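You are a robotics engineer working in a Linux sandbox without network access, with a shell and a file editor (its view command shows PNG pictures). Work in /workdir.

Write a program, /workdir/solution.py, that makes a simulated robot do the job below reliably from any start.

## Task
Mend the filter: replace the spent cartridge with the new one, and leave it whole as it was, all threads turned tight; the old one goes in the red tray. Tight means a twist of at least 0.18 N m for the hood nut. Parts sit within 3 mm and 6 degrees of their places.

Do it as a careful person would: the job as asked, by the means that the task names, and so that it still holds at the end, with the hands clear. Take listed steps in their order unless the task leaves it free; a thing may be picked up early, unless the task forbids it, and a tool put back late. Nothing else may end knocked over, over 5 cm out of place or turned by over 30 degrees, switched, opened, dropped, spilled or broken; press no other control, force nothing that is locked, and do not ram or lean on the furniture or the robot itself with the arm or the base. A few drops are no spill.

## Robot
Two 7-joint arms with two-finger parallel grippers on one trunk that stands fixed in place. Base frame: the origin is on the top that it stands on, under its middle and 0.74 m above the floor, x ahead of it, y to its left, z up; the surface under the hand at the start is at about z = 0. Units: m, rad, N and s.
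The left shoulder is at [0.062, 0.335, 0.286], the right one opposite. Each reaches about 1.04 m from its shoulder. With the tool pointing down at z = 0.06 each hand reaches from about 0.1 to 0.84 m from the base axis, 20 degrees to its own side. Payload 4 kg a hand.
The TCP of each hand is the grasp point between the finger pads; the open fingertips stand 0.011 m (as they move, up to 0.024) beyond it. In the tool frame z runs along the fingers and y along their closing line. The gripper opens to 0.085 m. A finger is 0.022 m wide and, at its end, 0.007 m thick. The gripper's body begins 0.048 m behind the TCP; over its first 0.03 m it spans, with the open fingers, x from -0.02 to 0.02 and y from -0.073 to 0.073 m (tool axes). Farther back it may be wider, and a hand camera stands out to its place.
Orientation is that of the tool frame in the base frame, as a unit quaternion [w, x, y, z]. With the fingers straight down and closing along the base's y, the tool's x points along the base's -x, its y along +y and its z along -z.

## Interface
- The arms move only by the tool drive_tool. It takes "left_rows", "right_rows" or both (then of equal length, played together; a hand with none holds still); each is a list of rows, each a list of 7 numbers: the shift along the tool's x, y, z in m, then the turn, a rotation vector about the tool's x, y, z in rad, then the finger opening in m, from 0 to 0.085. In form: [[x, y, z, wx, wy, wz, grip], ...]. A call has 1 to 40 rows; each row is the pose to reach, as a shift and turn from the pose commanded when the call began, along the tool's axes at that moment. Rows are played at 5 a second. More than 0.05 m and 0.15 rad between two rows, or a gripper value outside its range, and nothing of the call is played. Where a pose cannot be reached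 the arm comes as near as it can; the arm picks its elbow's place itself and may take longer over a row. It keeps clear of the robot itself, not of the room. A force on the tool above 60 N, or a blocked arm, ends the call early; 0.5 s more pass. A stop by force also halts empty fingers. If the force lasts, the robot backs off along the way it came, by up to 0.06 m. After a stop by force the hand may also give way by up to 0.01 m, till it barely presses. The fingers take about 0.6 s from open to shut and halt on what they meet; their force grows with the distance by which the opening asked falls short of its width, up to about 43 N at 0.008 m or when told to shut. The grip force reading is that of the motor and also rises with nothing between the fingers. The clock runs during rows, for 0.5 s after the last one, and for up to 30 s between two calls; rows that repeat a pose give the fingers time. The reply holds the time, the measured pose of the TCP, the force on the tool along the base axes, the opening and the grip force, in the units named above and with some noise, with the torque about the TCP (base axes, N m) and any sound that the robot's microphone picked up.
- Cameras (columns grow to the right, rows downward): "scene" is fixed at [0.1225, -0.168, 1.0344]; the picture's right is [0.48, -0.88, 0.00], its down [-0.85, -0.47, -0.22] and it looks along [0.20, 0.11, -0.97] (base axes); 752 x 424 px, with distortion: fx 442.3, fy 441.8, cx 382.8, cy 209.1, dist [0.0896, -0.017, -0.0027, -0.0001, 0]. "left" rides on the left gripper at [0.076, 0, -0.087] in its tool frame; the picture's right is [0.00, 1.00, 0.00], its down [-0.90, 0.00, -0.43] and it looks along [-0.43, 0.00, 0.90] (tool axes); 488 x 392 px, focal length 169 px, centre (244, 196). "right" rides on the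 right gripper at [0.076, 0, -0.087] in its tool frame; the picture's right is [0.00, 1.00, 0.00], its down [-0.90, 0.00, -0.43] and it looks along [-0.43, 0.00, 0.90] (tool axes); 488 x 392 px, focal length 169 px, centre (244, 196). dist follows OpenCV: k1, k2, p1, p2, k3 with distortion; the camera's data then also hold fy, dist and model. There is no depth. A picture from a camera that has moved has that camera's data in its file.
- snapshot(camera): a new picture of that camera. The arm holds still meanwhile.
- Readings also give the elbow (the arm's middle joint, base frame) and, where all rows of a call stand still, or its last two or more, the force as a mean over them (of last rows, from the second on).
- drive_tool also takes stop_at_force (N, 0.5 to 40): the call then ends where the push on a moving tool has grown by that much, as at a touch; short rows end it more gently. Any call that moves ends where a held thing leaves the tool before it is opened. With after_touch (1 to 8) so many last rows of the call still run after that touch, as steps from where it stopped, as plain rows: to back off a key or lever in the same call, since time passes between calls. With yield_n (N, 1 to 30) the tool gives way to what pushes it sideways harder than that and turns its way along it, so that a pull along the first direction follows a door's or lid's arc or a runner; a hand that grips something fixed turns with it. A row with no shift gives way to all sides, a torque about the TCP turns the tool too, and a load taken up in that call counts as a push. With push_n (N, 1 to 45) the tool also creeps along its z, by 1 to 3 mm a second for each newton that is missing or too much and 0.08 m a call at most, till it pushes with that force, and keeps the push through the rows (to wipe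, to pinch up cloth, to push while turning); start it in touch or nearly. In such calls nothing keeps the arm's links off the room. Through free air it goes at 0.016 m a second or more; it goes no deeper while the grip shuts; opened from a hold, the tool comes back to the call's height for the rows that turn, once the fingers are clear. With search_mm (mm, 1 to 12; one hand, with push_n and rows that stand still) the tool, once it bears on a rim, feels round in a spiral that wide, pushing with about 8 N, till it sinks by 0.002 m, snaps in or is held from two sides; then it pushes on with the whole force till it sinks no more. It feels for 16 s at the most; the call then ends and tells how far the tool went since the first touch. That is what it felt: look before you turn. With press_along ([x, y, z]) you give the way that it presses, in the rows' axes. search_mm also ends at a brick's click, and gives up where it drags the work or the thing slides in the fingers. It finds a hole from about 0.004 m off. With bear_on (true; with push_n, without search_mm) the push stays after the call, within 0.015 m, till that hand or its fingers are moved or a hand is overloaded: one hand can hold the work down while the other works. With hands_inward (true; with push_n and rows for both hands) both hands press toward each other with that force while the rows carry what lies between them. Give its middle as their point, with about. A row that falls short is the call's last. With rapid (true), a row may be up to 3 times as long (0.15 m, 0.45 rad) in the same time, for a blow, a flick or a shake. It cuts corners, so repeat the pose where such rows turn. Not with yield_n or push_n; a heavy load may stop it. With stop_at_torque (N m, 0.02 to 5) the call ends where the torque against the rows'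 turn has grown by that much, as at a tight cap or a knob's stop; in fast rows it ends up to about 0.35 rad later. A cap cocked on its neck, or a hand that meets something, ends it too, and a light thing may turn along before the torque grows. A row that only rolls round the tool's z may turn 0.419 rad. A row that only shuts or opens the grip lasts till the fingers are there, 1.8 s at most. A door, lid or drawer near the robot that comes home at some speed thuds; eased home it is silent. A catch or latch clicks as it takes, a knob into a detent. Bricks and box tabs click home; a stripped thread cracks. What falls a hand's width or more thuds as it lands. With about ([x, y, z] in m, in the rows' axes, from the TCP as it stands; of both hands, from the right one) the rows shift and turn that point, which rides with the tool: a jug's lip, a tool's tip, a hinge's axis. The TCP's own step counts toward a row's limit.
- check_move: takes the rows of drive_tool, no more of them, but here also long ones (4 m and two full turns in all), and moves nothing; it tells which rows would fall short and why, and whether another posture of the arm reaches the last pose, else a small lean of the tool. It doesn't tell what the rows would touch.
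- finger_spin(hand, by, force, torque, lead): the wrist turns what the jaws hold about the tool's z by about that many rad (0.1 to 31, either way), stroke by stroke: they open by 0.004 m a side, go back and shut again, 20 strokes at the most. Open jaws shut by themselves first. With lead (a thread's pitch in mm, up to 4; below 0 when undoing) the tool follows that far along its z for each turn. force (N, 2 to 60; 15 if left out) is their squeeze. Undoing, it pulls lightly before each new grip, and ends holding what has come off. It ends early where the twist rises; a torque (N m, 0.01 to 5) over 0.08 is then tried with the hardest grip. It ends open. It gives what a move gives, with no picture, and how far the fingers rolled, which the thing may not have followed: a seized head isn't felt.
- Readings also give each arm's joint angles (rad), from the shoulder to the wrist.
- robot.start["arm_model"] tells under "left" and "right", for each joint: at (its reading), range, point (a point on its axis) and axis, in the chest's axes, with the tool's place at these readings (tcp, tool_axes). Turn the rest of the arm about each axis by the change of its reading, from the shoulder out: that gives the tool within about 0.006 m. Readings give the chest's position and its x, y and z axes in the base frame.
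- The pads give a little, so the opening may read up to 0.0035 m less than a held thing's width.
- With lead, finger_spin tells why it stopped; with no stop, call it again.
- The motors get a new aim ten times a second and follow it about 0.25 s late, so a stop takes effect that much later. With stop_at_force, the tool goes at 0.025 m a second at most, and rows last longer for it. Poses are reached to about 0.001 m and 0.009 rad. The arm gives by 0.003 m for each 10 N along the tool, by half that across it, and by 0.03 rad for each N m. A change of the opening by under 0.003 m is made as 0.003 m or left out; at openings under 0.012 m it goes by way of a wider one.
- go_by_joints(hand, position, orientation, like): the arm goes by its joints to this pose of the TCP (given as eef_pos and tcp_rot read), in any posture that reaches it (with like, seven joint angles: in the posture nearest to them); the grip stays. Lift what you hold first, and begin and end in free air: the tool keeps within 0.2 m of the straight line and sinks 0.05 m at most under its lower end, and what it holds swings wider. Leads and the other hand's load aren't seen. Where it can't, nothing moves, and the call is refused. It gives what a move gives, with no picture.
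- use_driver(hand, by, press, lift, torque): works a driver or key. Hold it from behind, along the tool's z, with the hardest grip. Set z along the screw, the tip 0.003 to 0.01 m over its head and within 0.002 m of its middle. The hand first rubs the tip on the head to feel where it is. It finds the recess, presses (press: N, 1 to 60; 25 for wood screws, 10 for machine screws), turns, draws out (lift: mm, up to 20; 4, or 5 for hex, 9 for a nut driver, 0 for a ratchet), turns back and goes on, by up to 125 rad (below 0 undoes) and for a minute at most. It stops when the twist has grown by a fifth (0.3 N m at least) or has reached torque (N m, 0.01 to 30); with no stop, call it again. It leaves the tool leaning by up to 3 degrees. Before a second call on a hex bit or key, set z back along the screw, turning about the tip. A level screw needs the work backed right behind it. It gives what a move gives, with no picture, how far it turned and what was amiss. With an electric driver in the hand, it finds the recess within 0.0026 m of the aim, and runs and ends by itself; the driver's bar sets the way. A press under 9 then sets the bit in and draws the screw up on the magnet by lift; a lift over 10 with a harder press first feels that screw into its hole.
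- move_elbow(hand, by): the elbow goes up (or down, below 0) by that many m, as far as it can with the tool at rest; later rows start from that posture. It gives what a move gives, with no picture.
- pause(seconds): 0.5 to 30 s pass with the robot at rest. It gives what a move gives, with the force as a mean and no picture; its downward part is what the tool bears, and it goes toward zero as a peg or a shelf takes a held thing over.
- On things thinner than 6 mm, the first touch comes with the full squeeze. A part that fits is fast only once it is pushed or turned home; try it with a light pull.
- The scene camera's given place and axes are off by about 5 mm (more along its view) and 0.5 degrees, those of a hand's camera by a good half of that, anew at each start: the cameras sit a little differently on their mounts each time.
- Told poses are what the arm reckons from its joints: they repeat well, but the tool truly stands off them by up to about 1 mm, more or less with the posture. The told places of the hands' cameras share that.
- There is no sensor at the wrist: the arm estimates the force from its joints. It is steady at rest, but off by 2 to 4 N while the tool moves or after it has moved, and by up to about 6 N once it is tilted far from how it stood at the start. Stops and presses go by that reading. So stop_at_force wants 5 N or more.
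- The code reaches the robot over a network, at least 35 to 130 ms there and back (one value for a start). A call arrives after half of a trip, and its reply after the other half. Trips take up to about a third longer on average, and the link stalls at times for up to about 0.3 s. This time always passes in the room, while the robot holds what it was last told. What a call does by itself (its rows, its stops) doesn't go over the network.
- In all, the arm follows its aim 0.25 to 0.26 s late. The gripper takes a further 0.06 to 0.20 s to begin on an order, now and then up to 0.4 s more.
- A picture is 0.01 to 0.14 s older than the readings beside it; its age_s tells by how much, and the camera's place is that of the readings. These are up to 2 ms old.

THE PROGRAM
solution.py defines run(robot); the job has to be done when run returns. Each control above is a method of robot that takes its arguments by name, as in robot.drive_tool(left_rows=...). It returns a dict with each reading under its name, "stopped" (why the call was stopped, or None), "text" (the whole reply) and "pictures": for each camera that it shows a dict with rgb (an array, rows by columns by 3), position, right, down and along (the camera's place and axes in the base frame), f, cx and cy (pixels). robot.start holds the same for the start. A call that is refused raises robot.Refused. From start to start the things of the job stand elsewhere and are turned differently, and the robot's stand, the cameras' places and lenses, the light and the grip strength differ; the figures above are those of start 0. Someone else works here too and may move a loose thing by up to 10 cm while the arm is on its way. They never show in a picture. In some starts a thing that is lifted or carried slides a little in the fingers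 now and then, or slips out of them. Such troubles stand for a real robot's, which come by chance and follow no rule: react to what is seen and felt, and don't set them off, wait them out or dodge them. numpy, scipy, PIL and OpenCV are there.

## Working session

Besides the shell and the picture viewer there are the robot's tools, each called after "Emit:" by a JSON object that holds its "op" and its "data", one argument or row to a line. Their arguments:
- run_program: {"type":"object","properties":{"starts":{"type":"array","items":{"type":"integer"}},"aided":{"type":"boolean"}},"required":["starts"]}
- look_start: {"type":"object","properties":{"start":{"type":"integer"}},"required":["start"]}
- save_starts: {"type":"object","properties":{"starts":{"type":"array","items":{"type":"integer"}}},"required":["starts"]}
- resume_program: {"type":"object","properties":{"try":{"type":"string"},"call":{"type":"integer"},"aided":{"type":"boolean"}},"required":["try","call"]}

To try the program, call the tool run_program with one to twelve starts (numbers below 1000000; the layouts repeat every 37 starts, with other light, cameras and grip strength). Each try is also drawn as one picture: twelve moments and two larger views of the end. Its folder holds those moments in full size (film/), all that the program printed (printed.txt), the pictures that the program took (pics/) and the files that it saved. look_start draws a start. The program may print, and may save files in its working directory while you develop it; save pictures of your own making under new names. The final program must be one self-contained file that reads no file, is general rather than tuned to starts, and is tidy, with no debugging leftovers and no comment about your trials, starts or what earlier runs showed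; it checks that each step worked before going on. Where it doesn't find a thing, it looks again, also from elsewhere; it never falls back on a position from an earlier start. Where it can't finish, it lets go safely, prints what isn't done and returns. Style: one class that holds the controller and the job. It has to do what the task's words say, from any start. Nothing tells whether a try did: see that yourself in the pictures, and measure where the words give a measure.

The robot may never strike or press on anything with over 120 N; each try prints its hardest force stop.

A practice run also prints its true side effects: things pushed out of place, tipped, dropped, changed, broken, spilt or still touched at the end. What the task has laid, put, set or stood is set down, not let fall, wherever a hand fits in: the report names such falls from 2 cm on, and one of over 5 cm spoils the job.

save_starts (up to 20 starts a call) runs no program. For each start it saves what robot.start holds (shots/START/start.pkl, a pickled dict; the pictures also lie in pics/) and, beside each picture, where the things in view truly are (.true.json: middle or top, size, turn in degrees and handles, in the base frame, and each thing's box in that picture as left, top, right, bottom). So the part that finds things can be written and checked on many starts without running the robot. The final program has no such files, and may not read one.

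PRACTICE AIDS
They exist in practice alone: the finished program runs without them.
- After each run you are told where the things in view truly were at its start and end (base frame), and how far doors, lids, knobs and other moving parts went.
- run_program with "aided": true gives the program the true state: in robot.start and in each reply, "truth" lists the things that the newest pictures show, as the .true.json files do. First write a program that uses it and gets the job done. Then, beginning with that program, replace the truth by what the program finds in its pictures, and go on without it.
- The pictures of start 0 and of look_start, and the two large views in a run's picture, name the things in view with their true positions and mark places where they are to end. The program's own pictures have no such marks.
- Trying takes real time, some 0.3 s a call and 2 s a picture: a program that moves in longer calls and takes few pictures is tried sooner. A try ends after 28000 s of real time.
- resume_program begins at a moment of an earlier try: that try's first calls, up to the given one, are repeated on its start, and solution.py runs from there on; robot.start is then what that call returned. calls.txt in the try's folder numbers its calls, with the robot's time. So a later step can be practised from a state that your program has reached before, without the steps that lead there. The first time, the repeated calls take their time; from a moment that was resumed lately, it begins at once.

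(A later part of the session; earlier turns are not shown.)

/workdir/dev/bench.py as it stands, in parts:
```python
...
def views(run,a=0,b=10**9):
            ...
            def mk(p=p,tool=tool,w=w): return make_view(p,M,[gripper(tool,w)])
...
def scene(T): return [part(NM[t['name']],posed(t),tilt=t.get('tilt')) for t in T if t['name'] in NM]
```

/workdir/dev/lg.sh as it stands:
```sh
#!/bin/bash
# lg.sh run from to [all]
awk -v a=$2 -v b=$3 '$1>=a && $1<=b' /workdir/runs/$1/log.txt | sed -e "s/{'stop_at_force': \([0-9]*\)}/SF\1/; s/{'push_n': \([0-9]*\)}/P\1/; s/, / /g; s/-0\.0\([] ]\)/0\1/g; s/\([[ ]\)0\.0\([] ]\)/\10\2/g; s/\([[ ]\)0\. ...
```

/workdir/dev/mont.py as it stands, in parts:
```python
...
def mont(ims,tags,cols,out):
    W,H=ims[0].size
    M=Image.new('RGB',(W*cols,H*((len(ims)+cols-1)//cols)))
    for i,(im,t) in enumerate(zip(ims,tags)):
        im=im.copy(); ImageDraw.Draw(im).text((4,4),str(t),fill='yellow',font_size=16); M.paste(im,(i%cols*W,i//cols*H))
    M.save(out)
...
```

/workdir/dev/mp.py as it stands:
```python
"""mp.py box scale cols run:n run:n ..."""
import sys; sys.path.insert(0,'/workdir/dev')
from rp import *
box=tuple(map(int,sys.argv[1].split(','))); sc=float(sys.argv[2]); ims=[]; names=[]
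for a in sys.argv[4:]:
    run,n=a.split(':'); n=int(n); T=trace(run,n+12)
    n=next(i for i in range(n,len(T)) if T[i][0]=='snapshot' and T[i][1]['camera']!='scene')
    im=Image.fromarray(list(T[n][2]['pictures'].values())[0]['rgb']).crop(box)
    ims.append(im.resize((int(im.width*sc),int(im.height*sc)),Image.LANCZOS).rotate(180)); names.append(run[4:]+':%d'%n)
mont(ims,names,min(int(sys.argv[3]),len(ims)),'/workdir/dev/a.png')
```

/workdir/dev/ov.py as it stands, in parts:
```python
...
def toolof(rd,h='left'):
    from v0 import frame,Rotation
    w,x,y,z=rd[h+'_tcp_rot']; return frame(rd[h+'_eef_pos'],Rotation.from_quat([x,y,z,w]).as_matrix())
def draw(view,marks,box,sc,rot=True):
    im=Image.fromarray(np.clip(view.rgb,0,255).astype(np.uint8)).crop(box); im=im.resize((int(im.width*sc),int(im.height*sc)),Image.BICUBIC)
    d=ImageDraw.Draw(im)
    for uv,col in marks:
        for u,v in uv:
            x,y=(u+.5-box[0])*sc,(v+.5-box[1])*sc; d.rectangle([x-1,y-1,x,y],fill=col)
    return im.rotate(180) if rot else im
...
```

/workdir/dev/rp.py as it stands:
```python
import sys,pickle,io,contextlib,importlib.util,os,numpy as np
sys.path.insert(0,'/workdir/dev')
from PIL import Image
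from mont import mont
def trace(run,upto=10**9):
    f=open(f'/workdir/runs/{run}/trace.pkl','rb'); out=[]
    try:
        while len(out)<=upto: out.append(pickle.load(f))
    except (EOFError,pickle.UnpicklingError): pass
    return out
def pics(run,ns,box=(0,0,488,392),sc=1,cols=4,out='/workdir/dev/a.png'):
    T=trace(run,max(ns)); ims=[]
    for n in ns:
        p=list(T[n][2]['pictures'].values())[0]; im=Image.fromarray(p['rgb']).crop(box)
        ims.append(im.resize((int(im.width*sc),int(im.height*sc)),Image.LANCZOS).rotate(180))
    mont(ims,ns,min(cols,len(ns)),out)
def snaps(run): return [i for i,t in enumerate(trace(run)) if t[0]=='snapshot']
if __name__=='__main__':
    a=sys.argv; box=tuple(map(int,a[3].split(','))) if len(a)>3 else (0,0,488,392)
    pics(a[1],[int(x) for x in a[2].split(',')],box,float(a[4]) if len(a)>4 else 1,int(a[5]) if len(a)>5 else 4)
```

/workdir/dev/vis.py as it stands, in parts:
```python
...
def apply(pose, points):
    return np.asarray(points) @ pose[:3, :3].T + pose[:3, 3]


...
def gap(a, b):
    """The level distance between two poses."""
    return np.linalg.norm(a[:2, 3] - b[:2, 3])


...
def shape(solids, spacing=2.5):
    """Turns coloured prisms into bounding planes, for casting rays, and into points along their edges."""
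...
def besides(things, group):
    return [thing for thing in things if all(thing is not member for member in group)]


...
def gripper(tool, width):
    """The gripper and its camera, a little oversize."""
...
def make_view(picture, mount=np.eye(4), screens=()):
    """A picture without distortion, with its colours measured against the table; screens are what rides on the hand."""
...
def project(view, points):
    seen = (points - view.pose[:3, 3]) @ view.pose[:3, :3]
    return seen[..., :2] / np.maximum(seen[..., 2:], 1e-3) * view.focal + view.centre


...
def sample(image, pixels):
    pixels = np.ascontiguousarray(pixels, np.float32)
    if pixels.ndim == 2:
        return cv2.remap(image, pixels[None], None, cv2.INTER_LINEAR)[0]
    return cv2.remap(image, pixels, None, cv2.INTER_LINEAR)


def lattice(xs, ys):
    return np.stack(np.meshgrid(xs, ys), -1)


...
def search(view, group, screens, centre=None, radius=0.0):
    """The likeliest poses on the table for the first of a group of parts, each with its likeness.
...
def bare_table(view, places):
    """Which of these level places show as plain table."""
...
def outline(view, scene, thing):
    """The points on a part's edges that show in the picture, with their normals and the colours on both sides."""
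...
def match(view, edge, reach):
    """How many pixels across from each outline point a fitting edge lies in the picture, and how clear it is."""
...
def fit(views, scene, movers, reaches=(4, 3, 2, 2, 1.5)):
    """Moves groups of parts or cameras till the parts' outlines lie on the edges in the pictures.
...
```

```bash
cd /workdir && cat dev/t6.py; cat dev/mont.py; cat dev/ed.py; ls runs/019_start12 runs/019_start12/* | head -30
```

```text
from ov import *
from vis import *
import time,sys
NM={'tub':'filter tub','new cartridge':'new cartridge','tray':'red tray','leaflet':'fume filter leaflet'}
for s in range(int(sys.argv[1]),37,2):
    st,T=shot(s); out=f'{s:2d}'; t0=time.time()
    V={c:make_view(st['pictures'][c],screens=[] if c=='scene' else [gripper(toolof(st,c),.085)]) for c in('scene','left','right')}
    lf=None
    for k in ('leaflet','tub','tray','new cartridge'):
        out+=' |'+k[:3]; best=(0,None)
        tt=[t for t in T if t['name']==NM[k]]
        for c,v in V.items():
            g=[part(k,LEANING if k=='leaflet' else np.eye(4))]
            if k=='tub': g=[part('hood',upright(z=.046))]+g+[part('nut',upright(.058,0,.052)),part('nut',upright(-.058,0,.052))]
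            sc=search(v,g,v.screens+([lf] if lf else []),np.array([.45,.1]),.75)
            fit([v],g,[(g,(.01,.01,0,0,0,.1) if k!='leaflet' else (.02,0,0,0,0,0))]); ft=g[0].fitted
            if sc>best[0]: best=(sc,g[0])
            if tt:
                P=posed(tt[0])
                if k=='leaflet': P=P@frame((0,-.0965,0))
                e=gap(P,g[0].pose)*1e3; ye=np.degrees(wrap(heading(P)-heading(g[0].pose),LOOKS[k].period))
                out+=' %2.0f/%2.0f'%(sc*100,ft*100)+(' %2.0f%+3.0f'%(e,ye) if e<30 else ' XXXXX')
            else: out+=' %.2f  ?   '%sc
        if k=='leaflet': lf=best[1]
    print(out,'%.0fs'%(time.time()-t0),flush=True)
import sys,pickle,numpy as np
from PIL import Image,ImageDraw
def mont(ims,tags,cols,out):
    W,H=ims[0].size
    M=Image.new('RGB',(W*cols,H*((len(ims)+cols-1)//cols)))
    for i,(im,t) in enumerate(zip(ims,tags)):
        im=im.copy(); ImageDraw.Draw(im).text((4,4),str(t),fill='yellow',font_size=16); M.paste(im,(i%cols*W,i//cols*H))
    M.save(out)
if __name__=='__main__':
    L=pickle.load(open(sys.argv[1]+'/log.pkl','rb')); pre=sys.argv[2].split(',')
    box=tuple(map(int,sys.argv[3].split(','))); sc=float(sys.argv[4]); cols=int(sys.argv[5])
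    S=[l for l in L if any(l['tag'].startswith(p) for p in pre)]
    ims=[Image.fromarray(l['pic']['rgb']).crop(box) for l in S]
    ims=[im.resize((int(im.width*sc),int(im.height*sc)),Image.LANCZOS).rotate(180) for im in ims]
    mont(ims,[l['tag'] for l in S],cols,sys.argv[6] if len(sys.argv)>6 else 'dev/a.png')
def edit(path, *pairs):
    s=open(path).read()
    for a,b in zip(pairs[::2],pairs[1::2]):
        assert s.count(a)==1,(s.count(a),a)
        s=s.replace(a,b)
    open(path,'w').write(s)
def between(path,a,b,new):
    s=open(path).read(); assert s.count(a)==1,(s.count(a),a); i=s.index(a); j=s.index(b,i+1)
    open(path,'w').write(s[:i]+new+s[j:])
runs/019_start12/calls.txt
runs/019_start12/film.png
runs/019_start12/log.txt
runs/019_start12/printed.txt
runs/019_start12/solution.py
runs/019_start12/trace.pkl

runs/019_start12:
calls.txt
film
film.png
log.txt
pics
printed.txt
solution.py
trace.pkl

runs/019_start12/film:
00_0s.png
01_29s.png
02_59s.png
03_83s.png
04_102s.png
05_125s.png
06_165s.png
07_198s.png
08_232s.png
09_278s.png
10_348s.png
11_394s.png
```

```bash
cd /workdir && cat > dev/t21.py <<'E'
import sys; sys.path.insert(0,'/workdir/dev')
from bench import *
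from ov import shot,toolof
from PIL import Image,ImageDraw
ims=[];tags=[]
for run in sys.argv[1:]:
    T=trace(run,30); st=T[0][2]
    V=[make_view(st['pictures']['scene'])]+[make_view(st['pictures'][c],screens=[gripper(toolof(st,c),.085)]) for c in('left','right')]
    V+=[mk() for i,mk,*_ in views(run,0,30)][:4]
    xs=np.arange(-.2,.9,.005); ys=np.arange(-.6,.9,.005); places=lattice(xs,ys)
    free=np.any([bare_table(v,places) for v in V],0)
    top=sample(V[0].rgb,project(V[0],np.dstack([places,np.zeros(places.shape[:2])])))
    im=np.clip(top,0,255); im[free]=im[free]*.6+np.array([0,100,0])
    im=Image.fromarray(im.astype(np.uint8).transpose(1,0,2)[::-1,::-1]).resize((600,440))
    d=ImageDraw.Draw(im)
    for p in ((.06,.33),(.06,-.33),(0,0)):
        u,v=(.9-p[1])*400,(.9-p[0])*400; d.ellipse([u-5,v-5,u+5,v+5],fill='blue')
    ims.append(im);tags.append(run)
mont(ims,tags,2,'dev/a.png')
E
python dev/t21.py 019_start12 019_start13 019_start18 019_start2 019_start30 019_start11
```

```text
(no output)
```

View /workdir/dev/a.png

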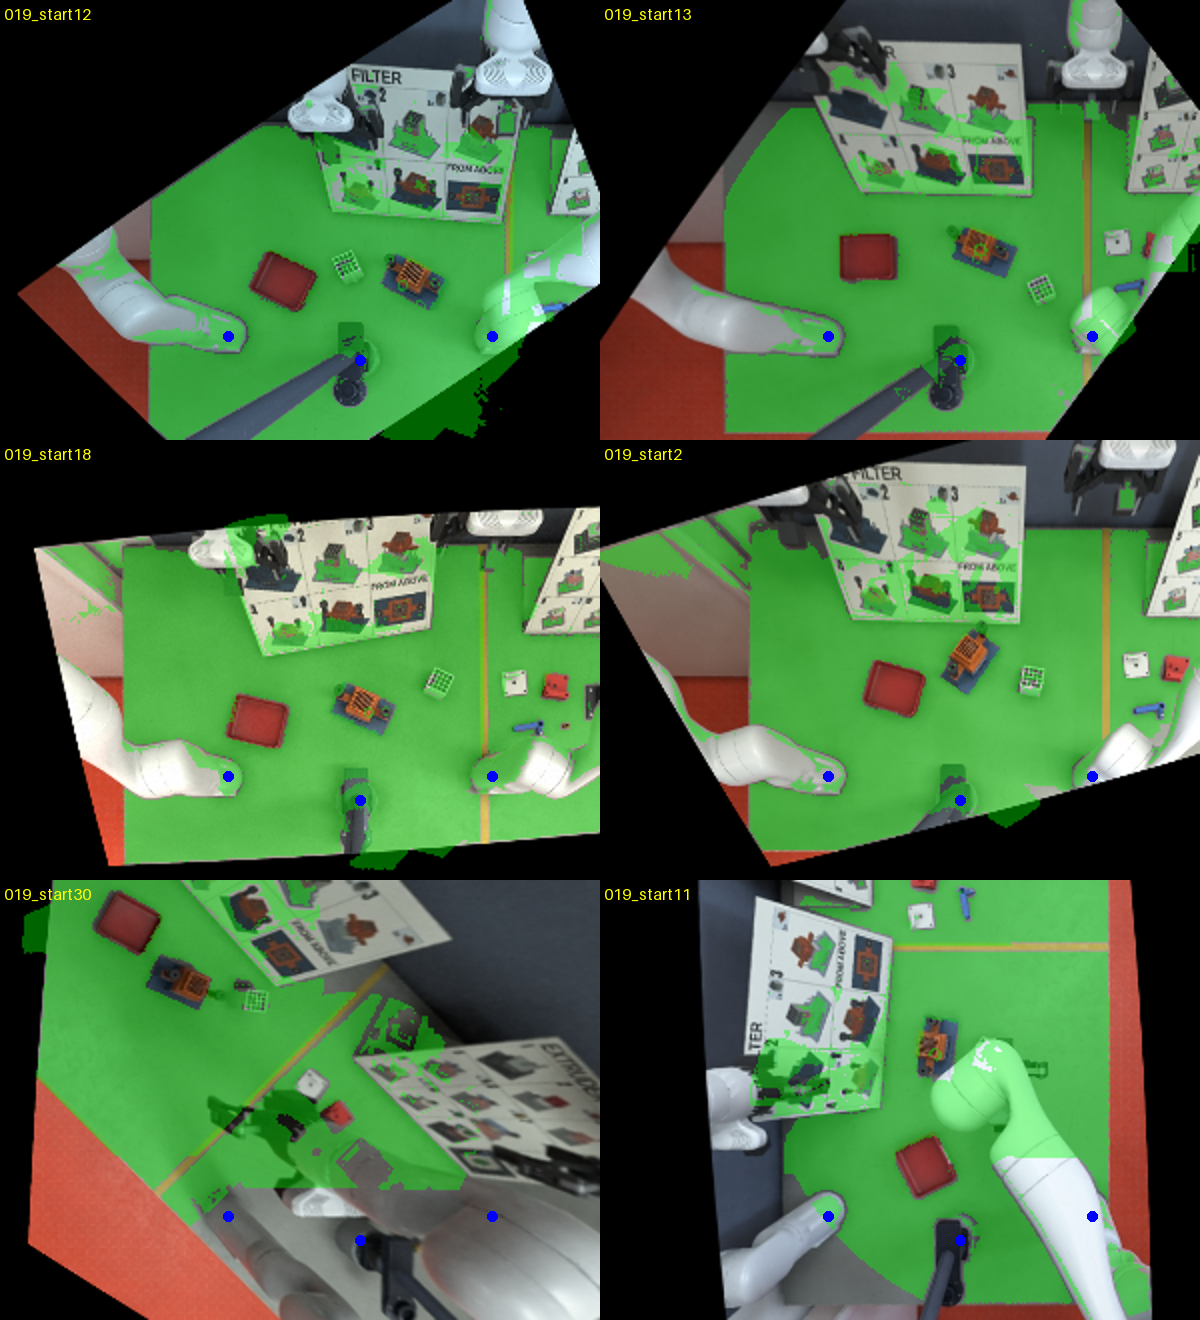

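```bash
cd /workdir && for r in runs/019_*; do echo "== $r"; grep -h "held" $r/log.txt | grep gauge | sed -e 's/.*\(^[0-9]* [0-9.]*\).*| held/\1/' | awk '{printf "%s ",$1; for(i=3;i<=NF;i++) if($i ~ /^(nut|hood|spent|new)$/ || $i ~ /^tilt[0-9]/ || $i ~ /^f[01]\./) printf "%s ",$i; else if ($i=="ERR") printf "%s%s%s ",$(i+1),$(i+2),$(i+3); printf "; "}' | cut -c1-520; echo; done
```

```text
== runs/019_start1
69 nut tilt0.3 f0.87 [0.6,0.8,-0.9] ; 132 nut tilt0.3 f0.88 [0.6,0.6,-1.3] ; 149 hood tilt0.0 f0.75 [0.9,-0.1,-0.5] ; 165 spent tilt0.7 f0.94 [-1.4,-3.5,-0.0] ; 205 new tilt0.3 f0.99 [0.6,0.5,-0.4] ; 212 new tilt0.2 f0.99 [0.4,0.2,0.1] ; 219 new tilt0.3 f0.99 [0.2,0.0,0.2] ; 226 new tilt0.2 f0.99 [0.4,0.6,0.3] ; 233 new tilt0.2 f0.99 [0.1,0.8,-0.3] ; 240 new tilt0.3 f0.99 [0.8,-0.1,0.5] ; 248 new tilt0.1 f0.99 [0.6,0.2,0.3] ; 255 new tilt0.2 f0.99 [-0.2,1.0,-0.0] ; 262 new tilt0.1 f0.99 [0.1,0.8,0.1] ; 269 new tilt

== runs/019_start11
127 nut tilt0.5 f0.83 [0.2,0.0,-1.2] ; 143 hood tilt0.3 f0.77 [1.1,0.1,0.1] ; 159 spent tilt0.7 f0.92 [1.6,0.2,1.1] ; 184 new tilt0.2 f0.94 [0.8,-0.2,0.7] ; 191 new tilt0.4 f0.96 [1.1,-0.2,0.2] ; 198 new tilt0.1 f0.97 [0.9,-0.4,-0.7] ; 205 new tilt0.1 f0.97 [0.6,-1.2,-0.6] ; 212 new tilt0.2 f0.97 [0.7,-1.1,-0.4] ; 219 new tilt0.3 f0.96 [0.5,-0.7,-0.4] ; 227 new tilt0.3 f0.94 [1.1,-0.2,-0.3] ; 234 new tilt0.2 f0.97 [1.0,-0.9,0.1] ; 241 new tilt0.4 f0.97 [1.0,-0.5,-0.5] ; 248 new tilt0.7 f0.98 [0.9,0.3,-0.1] ; 255 ne

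== runs/019_start12
80 nut tilt0.6 f0.85 [0.0,0.4,0.2] ; 143 nut tilt0.5 f0.83 [0.0,-0.1,-0.8] ; 159 hood tilt0.4 f0.87 [0.6,0.3,-0.2] ; 

== runs/019_start13
69 nut tilt0.3 f0.93 [-0.8,0.1,-0.4] ; 132 nut tilt0.4 f0.83 [-0.4,0.0,-0.9] ; 148 hood tilt0.1 f0.75 [0.4,0.1,0.5] ; 175 spent tilt0.4 f0.90 [-4.6,-0.2,0.2] ; 200 new tilt0.7 f0.99 [-0.7,0.3,-0.6] ; 207 new tilt0.2 f0.99 [-0.4,-0.4,0.3] ; 214 new tilt0.3 f0.99 [-1.2,-0.1,-0.4] ; 221 new tilt0.1 f0.99 [-0.4,-0.0,-0.1] ; 228 new tilt0.4 f0.99 [-0.4,-0.0,-0.3] ; 235 new tilt0.1 f0.98 [-0.9,-0.1,-0.1] ; 243 new tilt0.3 f0.98 [-0.1,-0.6,0.4] ; 250 new tilt0.1 f0.99 [-0.3,0.0,0.2] ; 257 new tilt0.5 f0.99 [-0.4,-0.5,0.2]

== runs/019_start18
68 nut tilt0.4 f0.89 [-0.3,-1.4,-0.7] ; 134 nut tilt0.6 f0.82 [-0.5,-1.6,-0.6] ; 150 hood tilt1.2 f0.84 [-0.4,-0.3,-0.3] ; 167 spent tilt0.8 f0.80 [-4.2,-0.9,0.1] ; 192 new tilt0.7 f0.98 [-1.2,-0.7,0.0] ; 199 new tilt0.2 f0.98 [-0.7,-0.4,-0.9] ; 206 new tilt0.2 f0.98 [-0.5,-0.5,-0.1] ; 213 new tilt0.4 f0.98 [-1.4,-0.5,-0.7] ; 220 new tilt0.5 f0.99 [-0.6,0.1,-0.7] ; 227 new tilt0.3 f0.99 [-1.4,-0.4,-0.8] ; 235 new tilt0.4 f0.98 [-0.9,-0.6,-0.8] ; 242 new tilt0.3 f0.98 [-1.6,-0.0,-1.0] ; 249 new tilt0.3 f0.98 [-0.5,-

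== runs/019_start2
68 nut tilt0.4 f0.89 [0.2,0.6,-0.1] ; 131 nut tilt0.2 f0.89 [-0.3,0.4,-1.1] ; 147 hood tilt0.3 f0.80 [-0.3,0.9,0.0] ; 164 spent tilt0.4 f0.92 [-0.4,-0.1,-0.4] ; 182 new tilt0.0 f0.98 [0.4,0.8,-0.5] ; 189 new tilt0.2 f0.98 [0.9,0.5,-1.0] ; 196 new tilt0.1 f0.98 [0.5,0.8,-0.6] ; 203 new tilt0.3 f0.98 [0.4,0.2,-1.1] ; 210 new tilt0.1 f0.98 [0.4,0.4,-1.0] ; 217 new tilt0.0 f0.98 [0.2,0.4,-1.1] ; 225 new tilt0.3 f0.99 [-0.1,-0.2,-0.8] ; 232 new tilt0.2 f0.98 [0.1,0.8,-0.4] ; 239 new tilt0.2 f0.98 [0.3,0.9,-0.8] ; 246 ne

== runs/019_start21
69 nut tilt0.6 f0.79 [1.2,-0.5,-0.9] ; 132 nut tilt0.6 f0.83 [-0.3,0.7,-0.9] ; 148 hood tilt0.7 f0.73 [0.9,0.6,-0.9] ; 164 spent tilt0.5 f0.86 [-1.6,4.0,-0.3] ; 186 new tilt0.6 f0.99 [0.4,-0.2,-0.3] ; 193 new tilt0.4 f0.98 [0.2,-0.2,-0.3] ; 200 new tilt0.3 f0.98 [-0.1,0.5,-0.4] ; 207 new tilt0.5 f0.98 [0.0,0.2,-0.6] ; 214 new tilt0.2 f0.98 [0.6,0.4,-0.8] ; 221 new tilt0.3 f0.98 [-0.3,-0.0,0.0] ; 229 new tilt0.4 f0.98 [0.4,0.0,-0.5] ; 236 new tilt0.4 f0.98 [-0.1,-0.3,-0.6] ; 243 new tilt0.4 f0.98 [0.2,-0.2,-0.2] ; 2

== runs/019_start29
66 nut tilt0.4 f0.89 [0.4,0.0,-1.1] ; 129 nut tilt0.5 f0.83 [0.9,-0.1,-0.4] ; 145 hood tilt0.0 f0.74 [1.2,-0.4,-0.1] ; 161 spent tilt3.7 f0.92 [-2.1,-3.5,-0.0] ; 186 new tilt0.2 f0.99 [1.0,-0.6,0.4] ; 193 new tilt0.3 f0.99 [0.5,-0.3,0.4] ; 200 new tilt0.1 f0.99 [0.8,0.3,0.2] ; 207 new tilt0.1 f0.99 [0.8,-0.2,0.7] ; 214 new tilt0.1 f0.99 [0.6,-0.1,-0.3] ; 221 new tilt0.1 f0.99 [1.0,-0.5,0.2] ; 229 new tilt0.1 f0.99 [0.7,-0.5,-0.2] ; 236 new tilt0.1 f0.99 [1.3,0.4,0.5] ; 243 new tilt0.2 f0.99 [1.4,-0.5,-0.3] ; 250 ne

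== runs/019_start3
69 nut tilt0.6 f0.89 [-1.3,-0.0,-1.2] ; 132 nut tilt0.7 f0.82 [-0.8,-0.0,-1.1] ; 148 hood tilt0.3 f0.78 [-0.9,-0.2,-0.9] ; 

== runs/019_start30
66 nut tilt0.7 f0.92 [-0.7,-0.5,-0.1] ; 129 nut tilt0.7 f0.89 [-0.6,-0.7,0.4] ; 161 spent tilt9.0 f0.84 [-1.8,-4.6,-0.4] ; 164 spent tilt12.6 f0.86 [-4.0,1.7,-1.1] ; 170 spent tilt13.8 f0.89 [-3.8,2.9,-0.8] ; 176 spent tilt13.4 f0.89 [-4.0,2.1,-0.8] ; 183 spent tilt12.8 f0.86 [-4.1,2.1,-0.7] ; 189 spent tilt13.6 f0.86 [-4.2,2.4,-1.3] ; 196 spent tilt12.4 f0.86 [-3.8,2.4,-0.8] ; 202 spent tilt11.8 f0.89 [-3.9,1.8,-0.8] ; 208 spent tilt0.4 f0.82 [-4.6,-3.8,-0.3] ; 

== runs/019_start7
68 nut tilt0.5 f0.90 [0.2,-0.3,-0.3] ; 131 nut tilt0.2 f0.81 [-0.5,-0.7,-1.0] ; 150 hood tilt0.3 f0.67 [0.7,-0.1,-0.5] ; 166 spent tilt0.9 f0.78 [-3.1,-3.1,-0.8] ; 186 new tilt0.2 f0.94 [0.0,-0.5,-0.3] ; 193 new tilt0.4 f0.96 [-0.2,-0.1,0.1] ; 200 new tilt0.1 f0.94 [-0.3,-0.2,0.1] ; 207 new tilt0.3 f0.94 [-0.1,0.4,0.1] ; 214 new tilt0.0 f0.97 [-0.4,0.3,0.5] ; 221 new tilt0.3 f0.97 [0.1,0.1,0.4] ; 229 new tilt0.9 f0.37 [1.1,-0.1,4.4] ; 236 new tilt0.4 f0.99 [0.6,0.4,1.0] ; 243 new tilt0.5 f0.99 [0.3,0.0,-0.3] ; 250 

== runs/019_start9
68 nut tilt0.3 f0.87 [0.4,-0.4,-0.3] ; 132 nut tilt0.4 f0.87 [-0.2,-0.6,-1.3] ; 148 hood tilt0.5 f0.72 [0.6,-1.2,0.2] ; 164 spent tilt8.9 f0.54 [-3.0,2.3,4.7] ; 170 spent tilt10.5 f0.54 [-4.2,1.6,4.9] ; 176 spent tilt10.3 f0.59 [-3.8,1.3,4.5] ; 182 spent tilt10.8 f0.59 [-3.5,1.3,4.2] ; 188 spent tilt9.0 f0.49 [-2.8,2.2,9.0] ; 194 spent tilt0.6 f0.28 [0.5,3.6,13.2] ; 
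```

```bash
cd /workdir && W=170 dev/lg.sh 019_start30 150 215 all | grep -A28 -m1 "STEP put the spent" | tail -22; grep -n "slid\|slip" runs/019_*/calls.txt runs/019_*/printed.txt | cut -c1-160 | head -20
```

```text
158 324.8 gauge tub [631.0 444.3 33.0] -101.8 tilt0.0 f0.83 ERR [0 .3 0] yaw -102.0 tilt 0 @508/28
159 327.1 . l 8 [0 0 -.0732 0 0 0 .042] -> [.631 .4452 .142] w .05 g 38.5 F [.3 -1.0 -2.3] T .06 j7 .627 @511/28
160 330.1 . l 12 [.1094 -.157 -.0001 -.0236 .17 -1.2923 .042] -> [.7699 .5771 .1419] w .05 g 38.5 F [.8 -1.6 -1.1] T .23 j7 -.62 @516/28
161 330.1 gauge | held spent [774.2 576.4 108.6] 152.0 tilt9.0 f0.84 ERR [-1.8 -4.6 -.4] yaw -28.0 tilt 9 @516/28
161 330.1 spot 0 True [.95] tray [802.0 580.0 4.0] 70.7 tilt0.0 f0.25 ERR [2.0 1.0 0] yaw -114.0 tilt None @517/28
162 331.3 . l 2 [.0009 .0007 -.0052 -.0131 .013 .0017 .042] -> [.7695 .5763 .1468] w .05 g 38.3 F [1.4 .9 -1.5] T .15 j7 -.607 @518/28
163 334.7 . l 14 [.0058 .0147 .0024 -.0014 .0443 1.4261 .042] -> [.7857 .5751 .147] w .05 g 38.1 F [-.2 .5 -1.1] T .04 j7 .773 @523/28
164 334.7 gauge | held spent [791.0 577.7 113.9] 71.6 tilt12.6 f0.86 ERR [-4.0 1.7 -1.1] yaw -108.0 tilt 13 @524/28
164 334.7 spot 0 True [.88] tray [807.6 576.0 4.0] 63.8 tilt0.0 f0.23 ERR [7.6 -3.0 0] yaw -114.0 tilt None @524/29
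165 336.1 . l 3 [.0064 .002 .0011 -.029 -.03 .1222 .042] -> [.7917 .5711 .1469] w .05 g 38.1 F [.3 .1 -1.5] T .16 j7 .798 @526/29
166 339.9 . l 16 [-.0096 .0089 .0723 .0001 .0005 -.0002 .042] SF10 -> [.7911 .5711 .0729] w .05 g 38.4 F [.7 1.2 1.3] T .14 j7 .874 @531/29
167 341.9 . l 9 [-.0019 .0017 .0146 -.0006 .0001 -.0002 .042] SF7 -> [.7912 .5709 .0701] w .05 g 38.0 F [.5 -.6 2.4] T .13 j7 .874 STOP 7: the force on the tool changed b
167 341.9 bear False spent cartridge [ . -.3 4.6] @533/29
167 341.9 TROUBLE the spent cartridge didn't come to stand where it should ['discard' 'set_down'] @533/29
168 344.0 . l 8 [.0099 -.0095 -.0766 0 0 0 .042] -> [.7915 .5714 .1476] w .05 g 38.1 F [1.2 .5 -1.6] T .19 j7 .801 @536/29
169 345.1 . l 2 [-.0002 -.0001 -.0001 .0401 .0448 -.0008 .042] -> [.7914 .572 .1476] w .05 g 38.2 F [.3 .2 -2.0] T .21 j7 .887 @537/29
170 345.1 gauge | held spent [798.2 574.9 115.2] 64.7 tilt13.8 f0.89 ERR [-3.8 2.9 -.8] yaw -115.0 tilt 14 @538/29
170 345.1 spot 0 True [.8] tray [813.2 576.0 4.0] 69.3 tilt0.0 f0.23 ERR [13.2 -3.0 0] yaw -114.0 tilt None @539/29
171 346.6 . l 3 [.0044 -.0018 .0013 -.0272 -.0305 -.0953 .042] -> [.7954 .5707 .1468] w .05 g 38.6 F [1.1 1.1 -.2] T .07 j7 .733 @540/29
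172 350.4 . l 16 [-.0114 .0086 .0729 -.0002 -.0002 -.0011 .042] SF10 -> [.7961 .5707 .0728] w .05 g 38.0 F [-.1 -.8 .4] T .13 j7 .784 @545/29
173 352.1 . l 9 [-.0024 .0016 .0146 -.0009 -.0008 -.0012 .042] SF7 -> [.7961 .5709 .0705] w .05 g 38.3 F [.2 .5 2.5] T .09 j7 .782 STOP 6: the force on the tool changed b
173 352.1 bear False spent cartridge [-.1 -.3 5.5] @547/29
runs/019_start11/printed.txt:1:While trying to take the first nut off: the nut slipped out of the fingers
runs/019_start11/printed.txt:5:While trying to put the new cartridge in: the new cartridge slipped out of the fingers
runs/019_start3/printed.txt:1:While trying to put the spent cartridge in the tray: the spent cartridge slipped out of the fingers
runs/019_start30/printed.txt:1:While trying to take the hood off: the hood slipped out of the fingers
runs/019_start7/printed.txt:4:While trying to put the new cartridge in: the new cartridge slipped out of the fingers
```

```bash
cd /workdir && W=200 dev/lg.sh 019_start7 131 140; cat > dev/t22.py <<'E'
import sys; sys.path.insert(0,'/workdir/dev')
from bench import *
from ov import draw
ims=[];tags=[]
for run,n in (('019_start7',137),('019_start18',74),('019_start7',74)):
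    i,mk,tool,w,T=next(views(run,n,n+1)); v=mk(); S=scene(T)
    nut=min([s for s in S if s.kind=='nut'],key=lambda s:gap(s.pose,tool)); others=besides(S,[nut]); p0=nut.pose
    for sc,pose in search(v,[nut],v.screens+others):
        nut.pose=pose; e=outline(v,S,nut); off,cl=match(v,e,2)
        fit([v],S,[([nut],(.01,.01,0,0,0,.1))])
        print(run,i,'%.2f'%sc,(pose-p0)[:3,3]*1e3,(nut.pose-p0)[:3,3]*1e3,nut.fitted,len(e.points),e.weight.sum())
    c=project(v,apply(p0,(0,0,.03))).astype(int); box=(c[0]-30,c[1]-30,c[0]+30,c[1]+30)
    ims.append(draw(v,[(e.pixels[cl>.2],'lime'),(e.pixels[cl<=.2],'red')],box,6)); tags.append(run)
mont(ims,tags,3,'dev/a.png')
E
python dev/t22.py
```

```text
131 292.3 gauge | held nut [595.5 400.3 122.0] -40.9 tilt0.2 f0.81 ERR [-.5 -.7 -1.0] yaw 83.0 tilt 1 @501/29
134 300.2 bear True nut [-.3 -.2 -.8] @512/29
137 303.2 spot 0 False [.71] nut [595.9 400.2 20.5] -40.8 tilt0.0 f0.16 ERR [-1.1 -.8 -.5] yaw 83.0 tilt 0 @516/29
137 303.2 TROUBLE the nut isn't seen where it was put ['put_aside' 'park'] @516/29
140 305.6 spot 0 True [.74] nut [596.5 401.4 20.5] -40.8 tilt0.0 f0.92 ERR [-.5 .4 -.5] yaw 83.0 tilt 0 @519/30
140 305.6 STEP take the hood off @519/30
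019_start7 137 0.71 [10.   1.2  0. ] [9.55 2.55 0.  ] 0.23486905974170436 90 84.52393494461995
019_start7 137 0.58 [0. 0. 0.] [-0.34  0.63 -0.  ] 0.8843602341670674 92 84.62413968660654
019_start18 74 0.69 [2.8 6.8 0. ] [-0.67 -1.31 -0.  ] 0.9296918657512826 90 84.6195717896976
019_start18 74 0.62 [0. 0. 0.] [-0.68 -1.31 -0.  ] 0.9296909631658403 91 84.51182266526908
019_start7 74 0.80 [2.8 0.8 0. ] [ 0.05  0.22 -0.  ] 0.9072705737477981 92 84.76973473810054
019_start7 74 0.78 [0. 0. 0.] [ 0.04  0.21 -0.  ] 0.9072712966776785 92 84.64252215053953
```

View /workdir/dev/a.png

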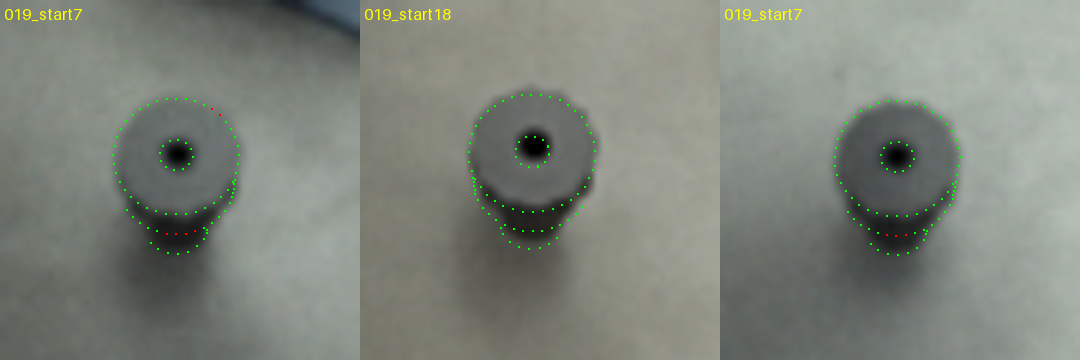

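```bash
cd /workdir && python - <<'E'
import sys; sys.path.insert(0,'/workdir/dev')
from bench import *
for run,n,k in (('019_start7',285,'new'),('019_start30',146,'hood'),('019_start3',166,'spent')):
    for i,mk,tool,w,T in views(run,n,n+10):
        x=[t for t in T or [] if k in t['name'] and 'nut' not in t['name']]
        if x: print(run,i,x); break
E
python dev/mp.py 94,40,394,340 1.3 3 019_start7:280 019_start7:290 019_start11:345 019_start11:352 019_start30:146 019_start3:166
```

```text
019_start7 287 [{'name': 'new cartridge', 'centre': [0.589, 0.388, 0.027], 'size': [0.05, 0.054, 0.056], 'yaw': -53.0, 'tilt': 90, 'foot_top_z': [-0.004, 0.059]}]
019_start30 147 [{'name': 'fan hood', 'centre': [0.677, 0.549, 0.02], 'size': [0.134, 0.062, 0.04], 'yaw': 159.0, 'tilt': 180, 'foot_top_z': [0.0, 0.04]}]
019_start3 168 [{'name': 'spent cartridge', 'centre': [0.288, -0.007, 0.065], 'size': [0.05, 0.054, 0.056], 'yaw': -103.0, 'tilt': 42, 'foot_top_z': [0.026, 0.104]}]
```

View /workdir/dev/a.png

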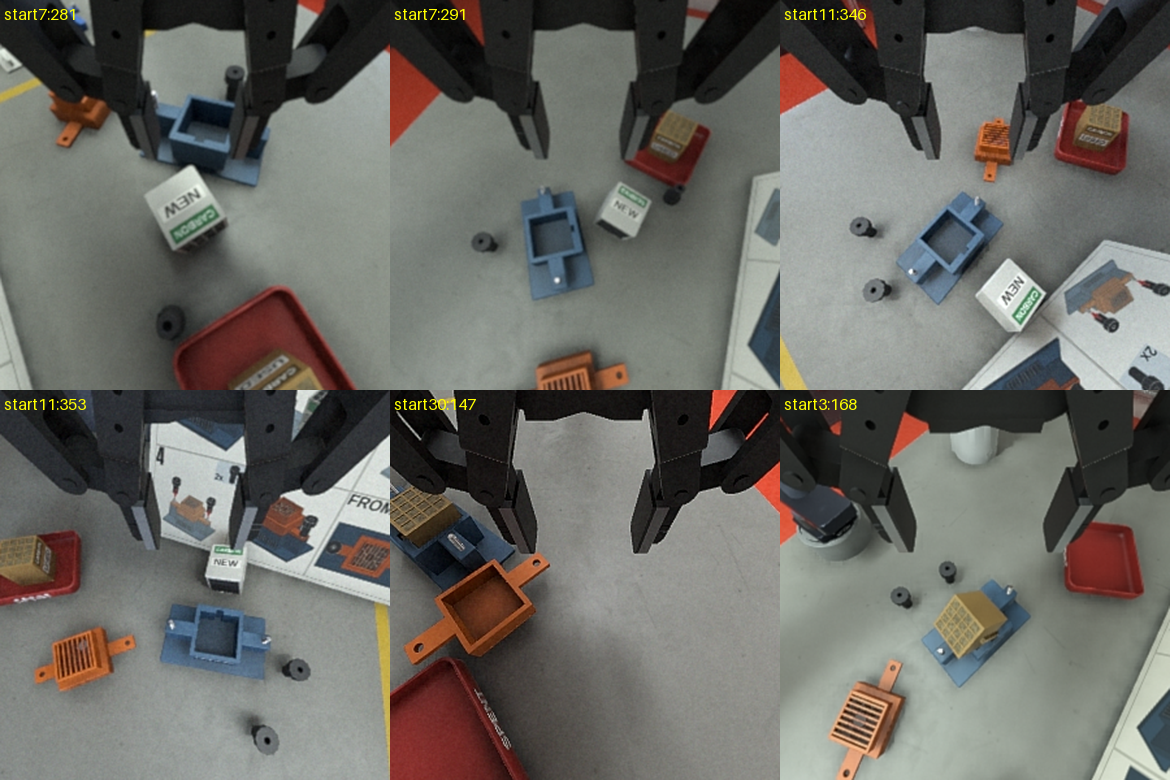

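```bash
cd /workdir && cat > dev/t23.py <<'E'
import sys; sys.path.insert(0,'/workdir/dev')
from bench import *
from ov import draw
ims=[];tags=[]
for run,a,b in (('019_start7',279,330),('019_start11',341,400)):
    c=None;k=0
    L=list(views(run,a,b))
    c=[t for i,mk,tool,w,T in L for t in T or [] if t['name']=='new cartridge' and t['tilt']>50][0]['centre']
    for i,mk,tool,w,T in L[:5]:
        v=mk(); p=project(v,np.array(c)).astype(int); r=int(0.048*169/np.linalg.norm(v.pose[:3,3]-c))
        ims.append(draw(v,[],(p[0]-r,p[1]-r,p[0]+r,p[1]+r),120/r).resize((240,240))); tags.append(i)
mont(ims,tags,5,'dev/a.png')
E
python dev/t23.py
```

```text
(no output)
```

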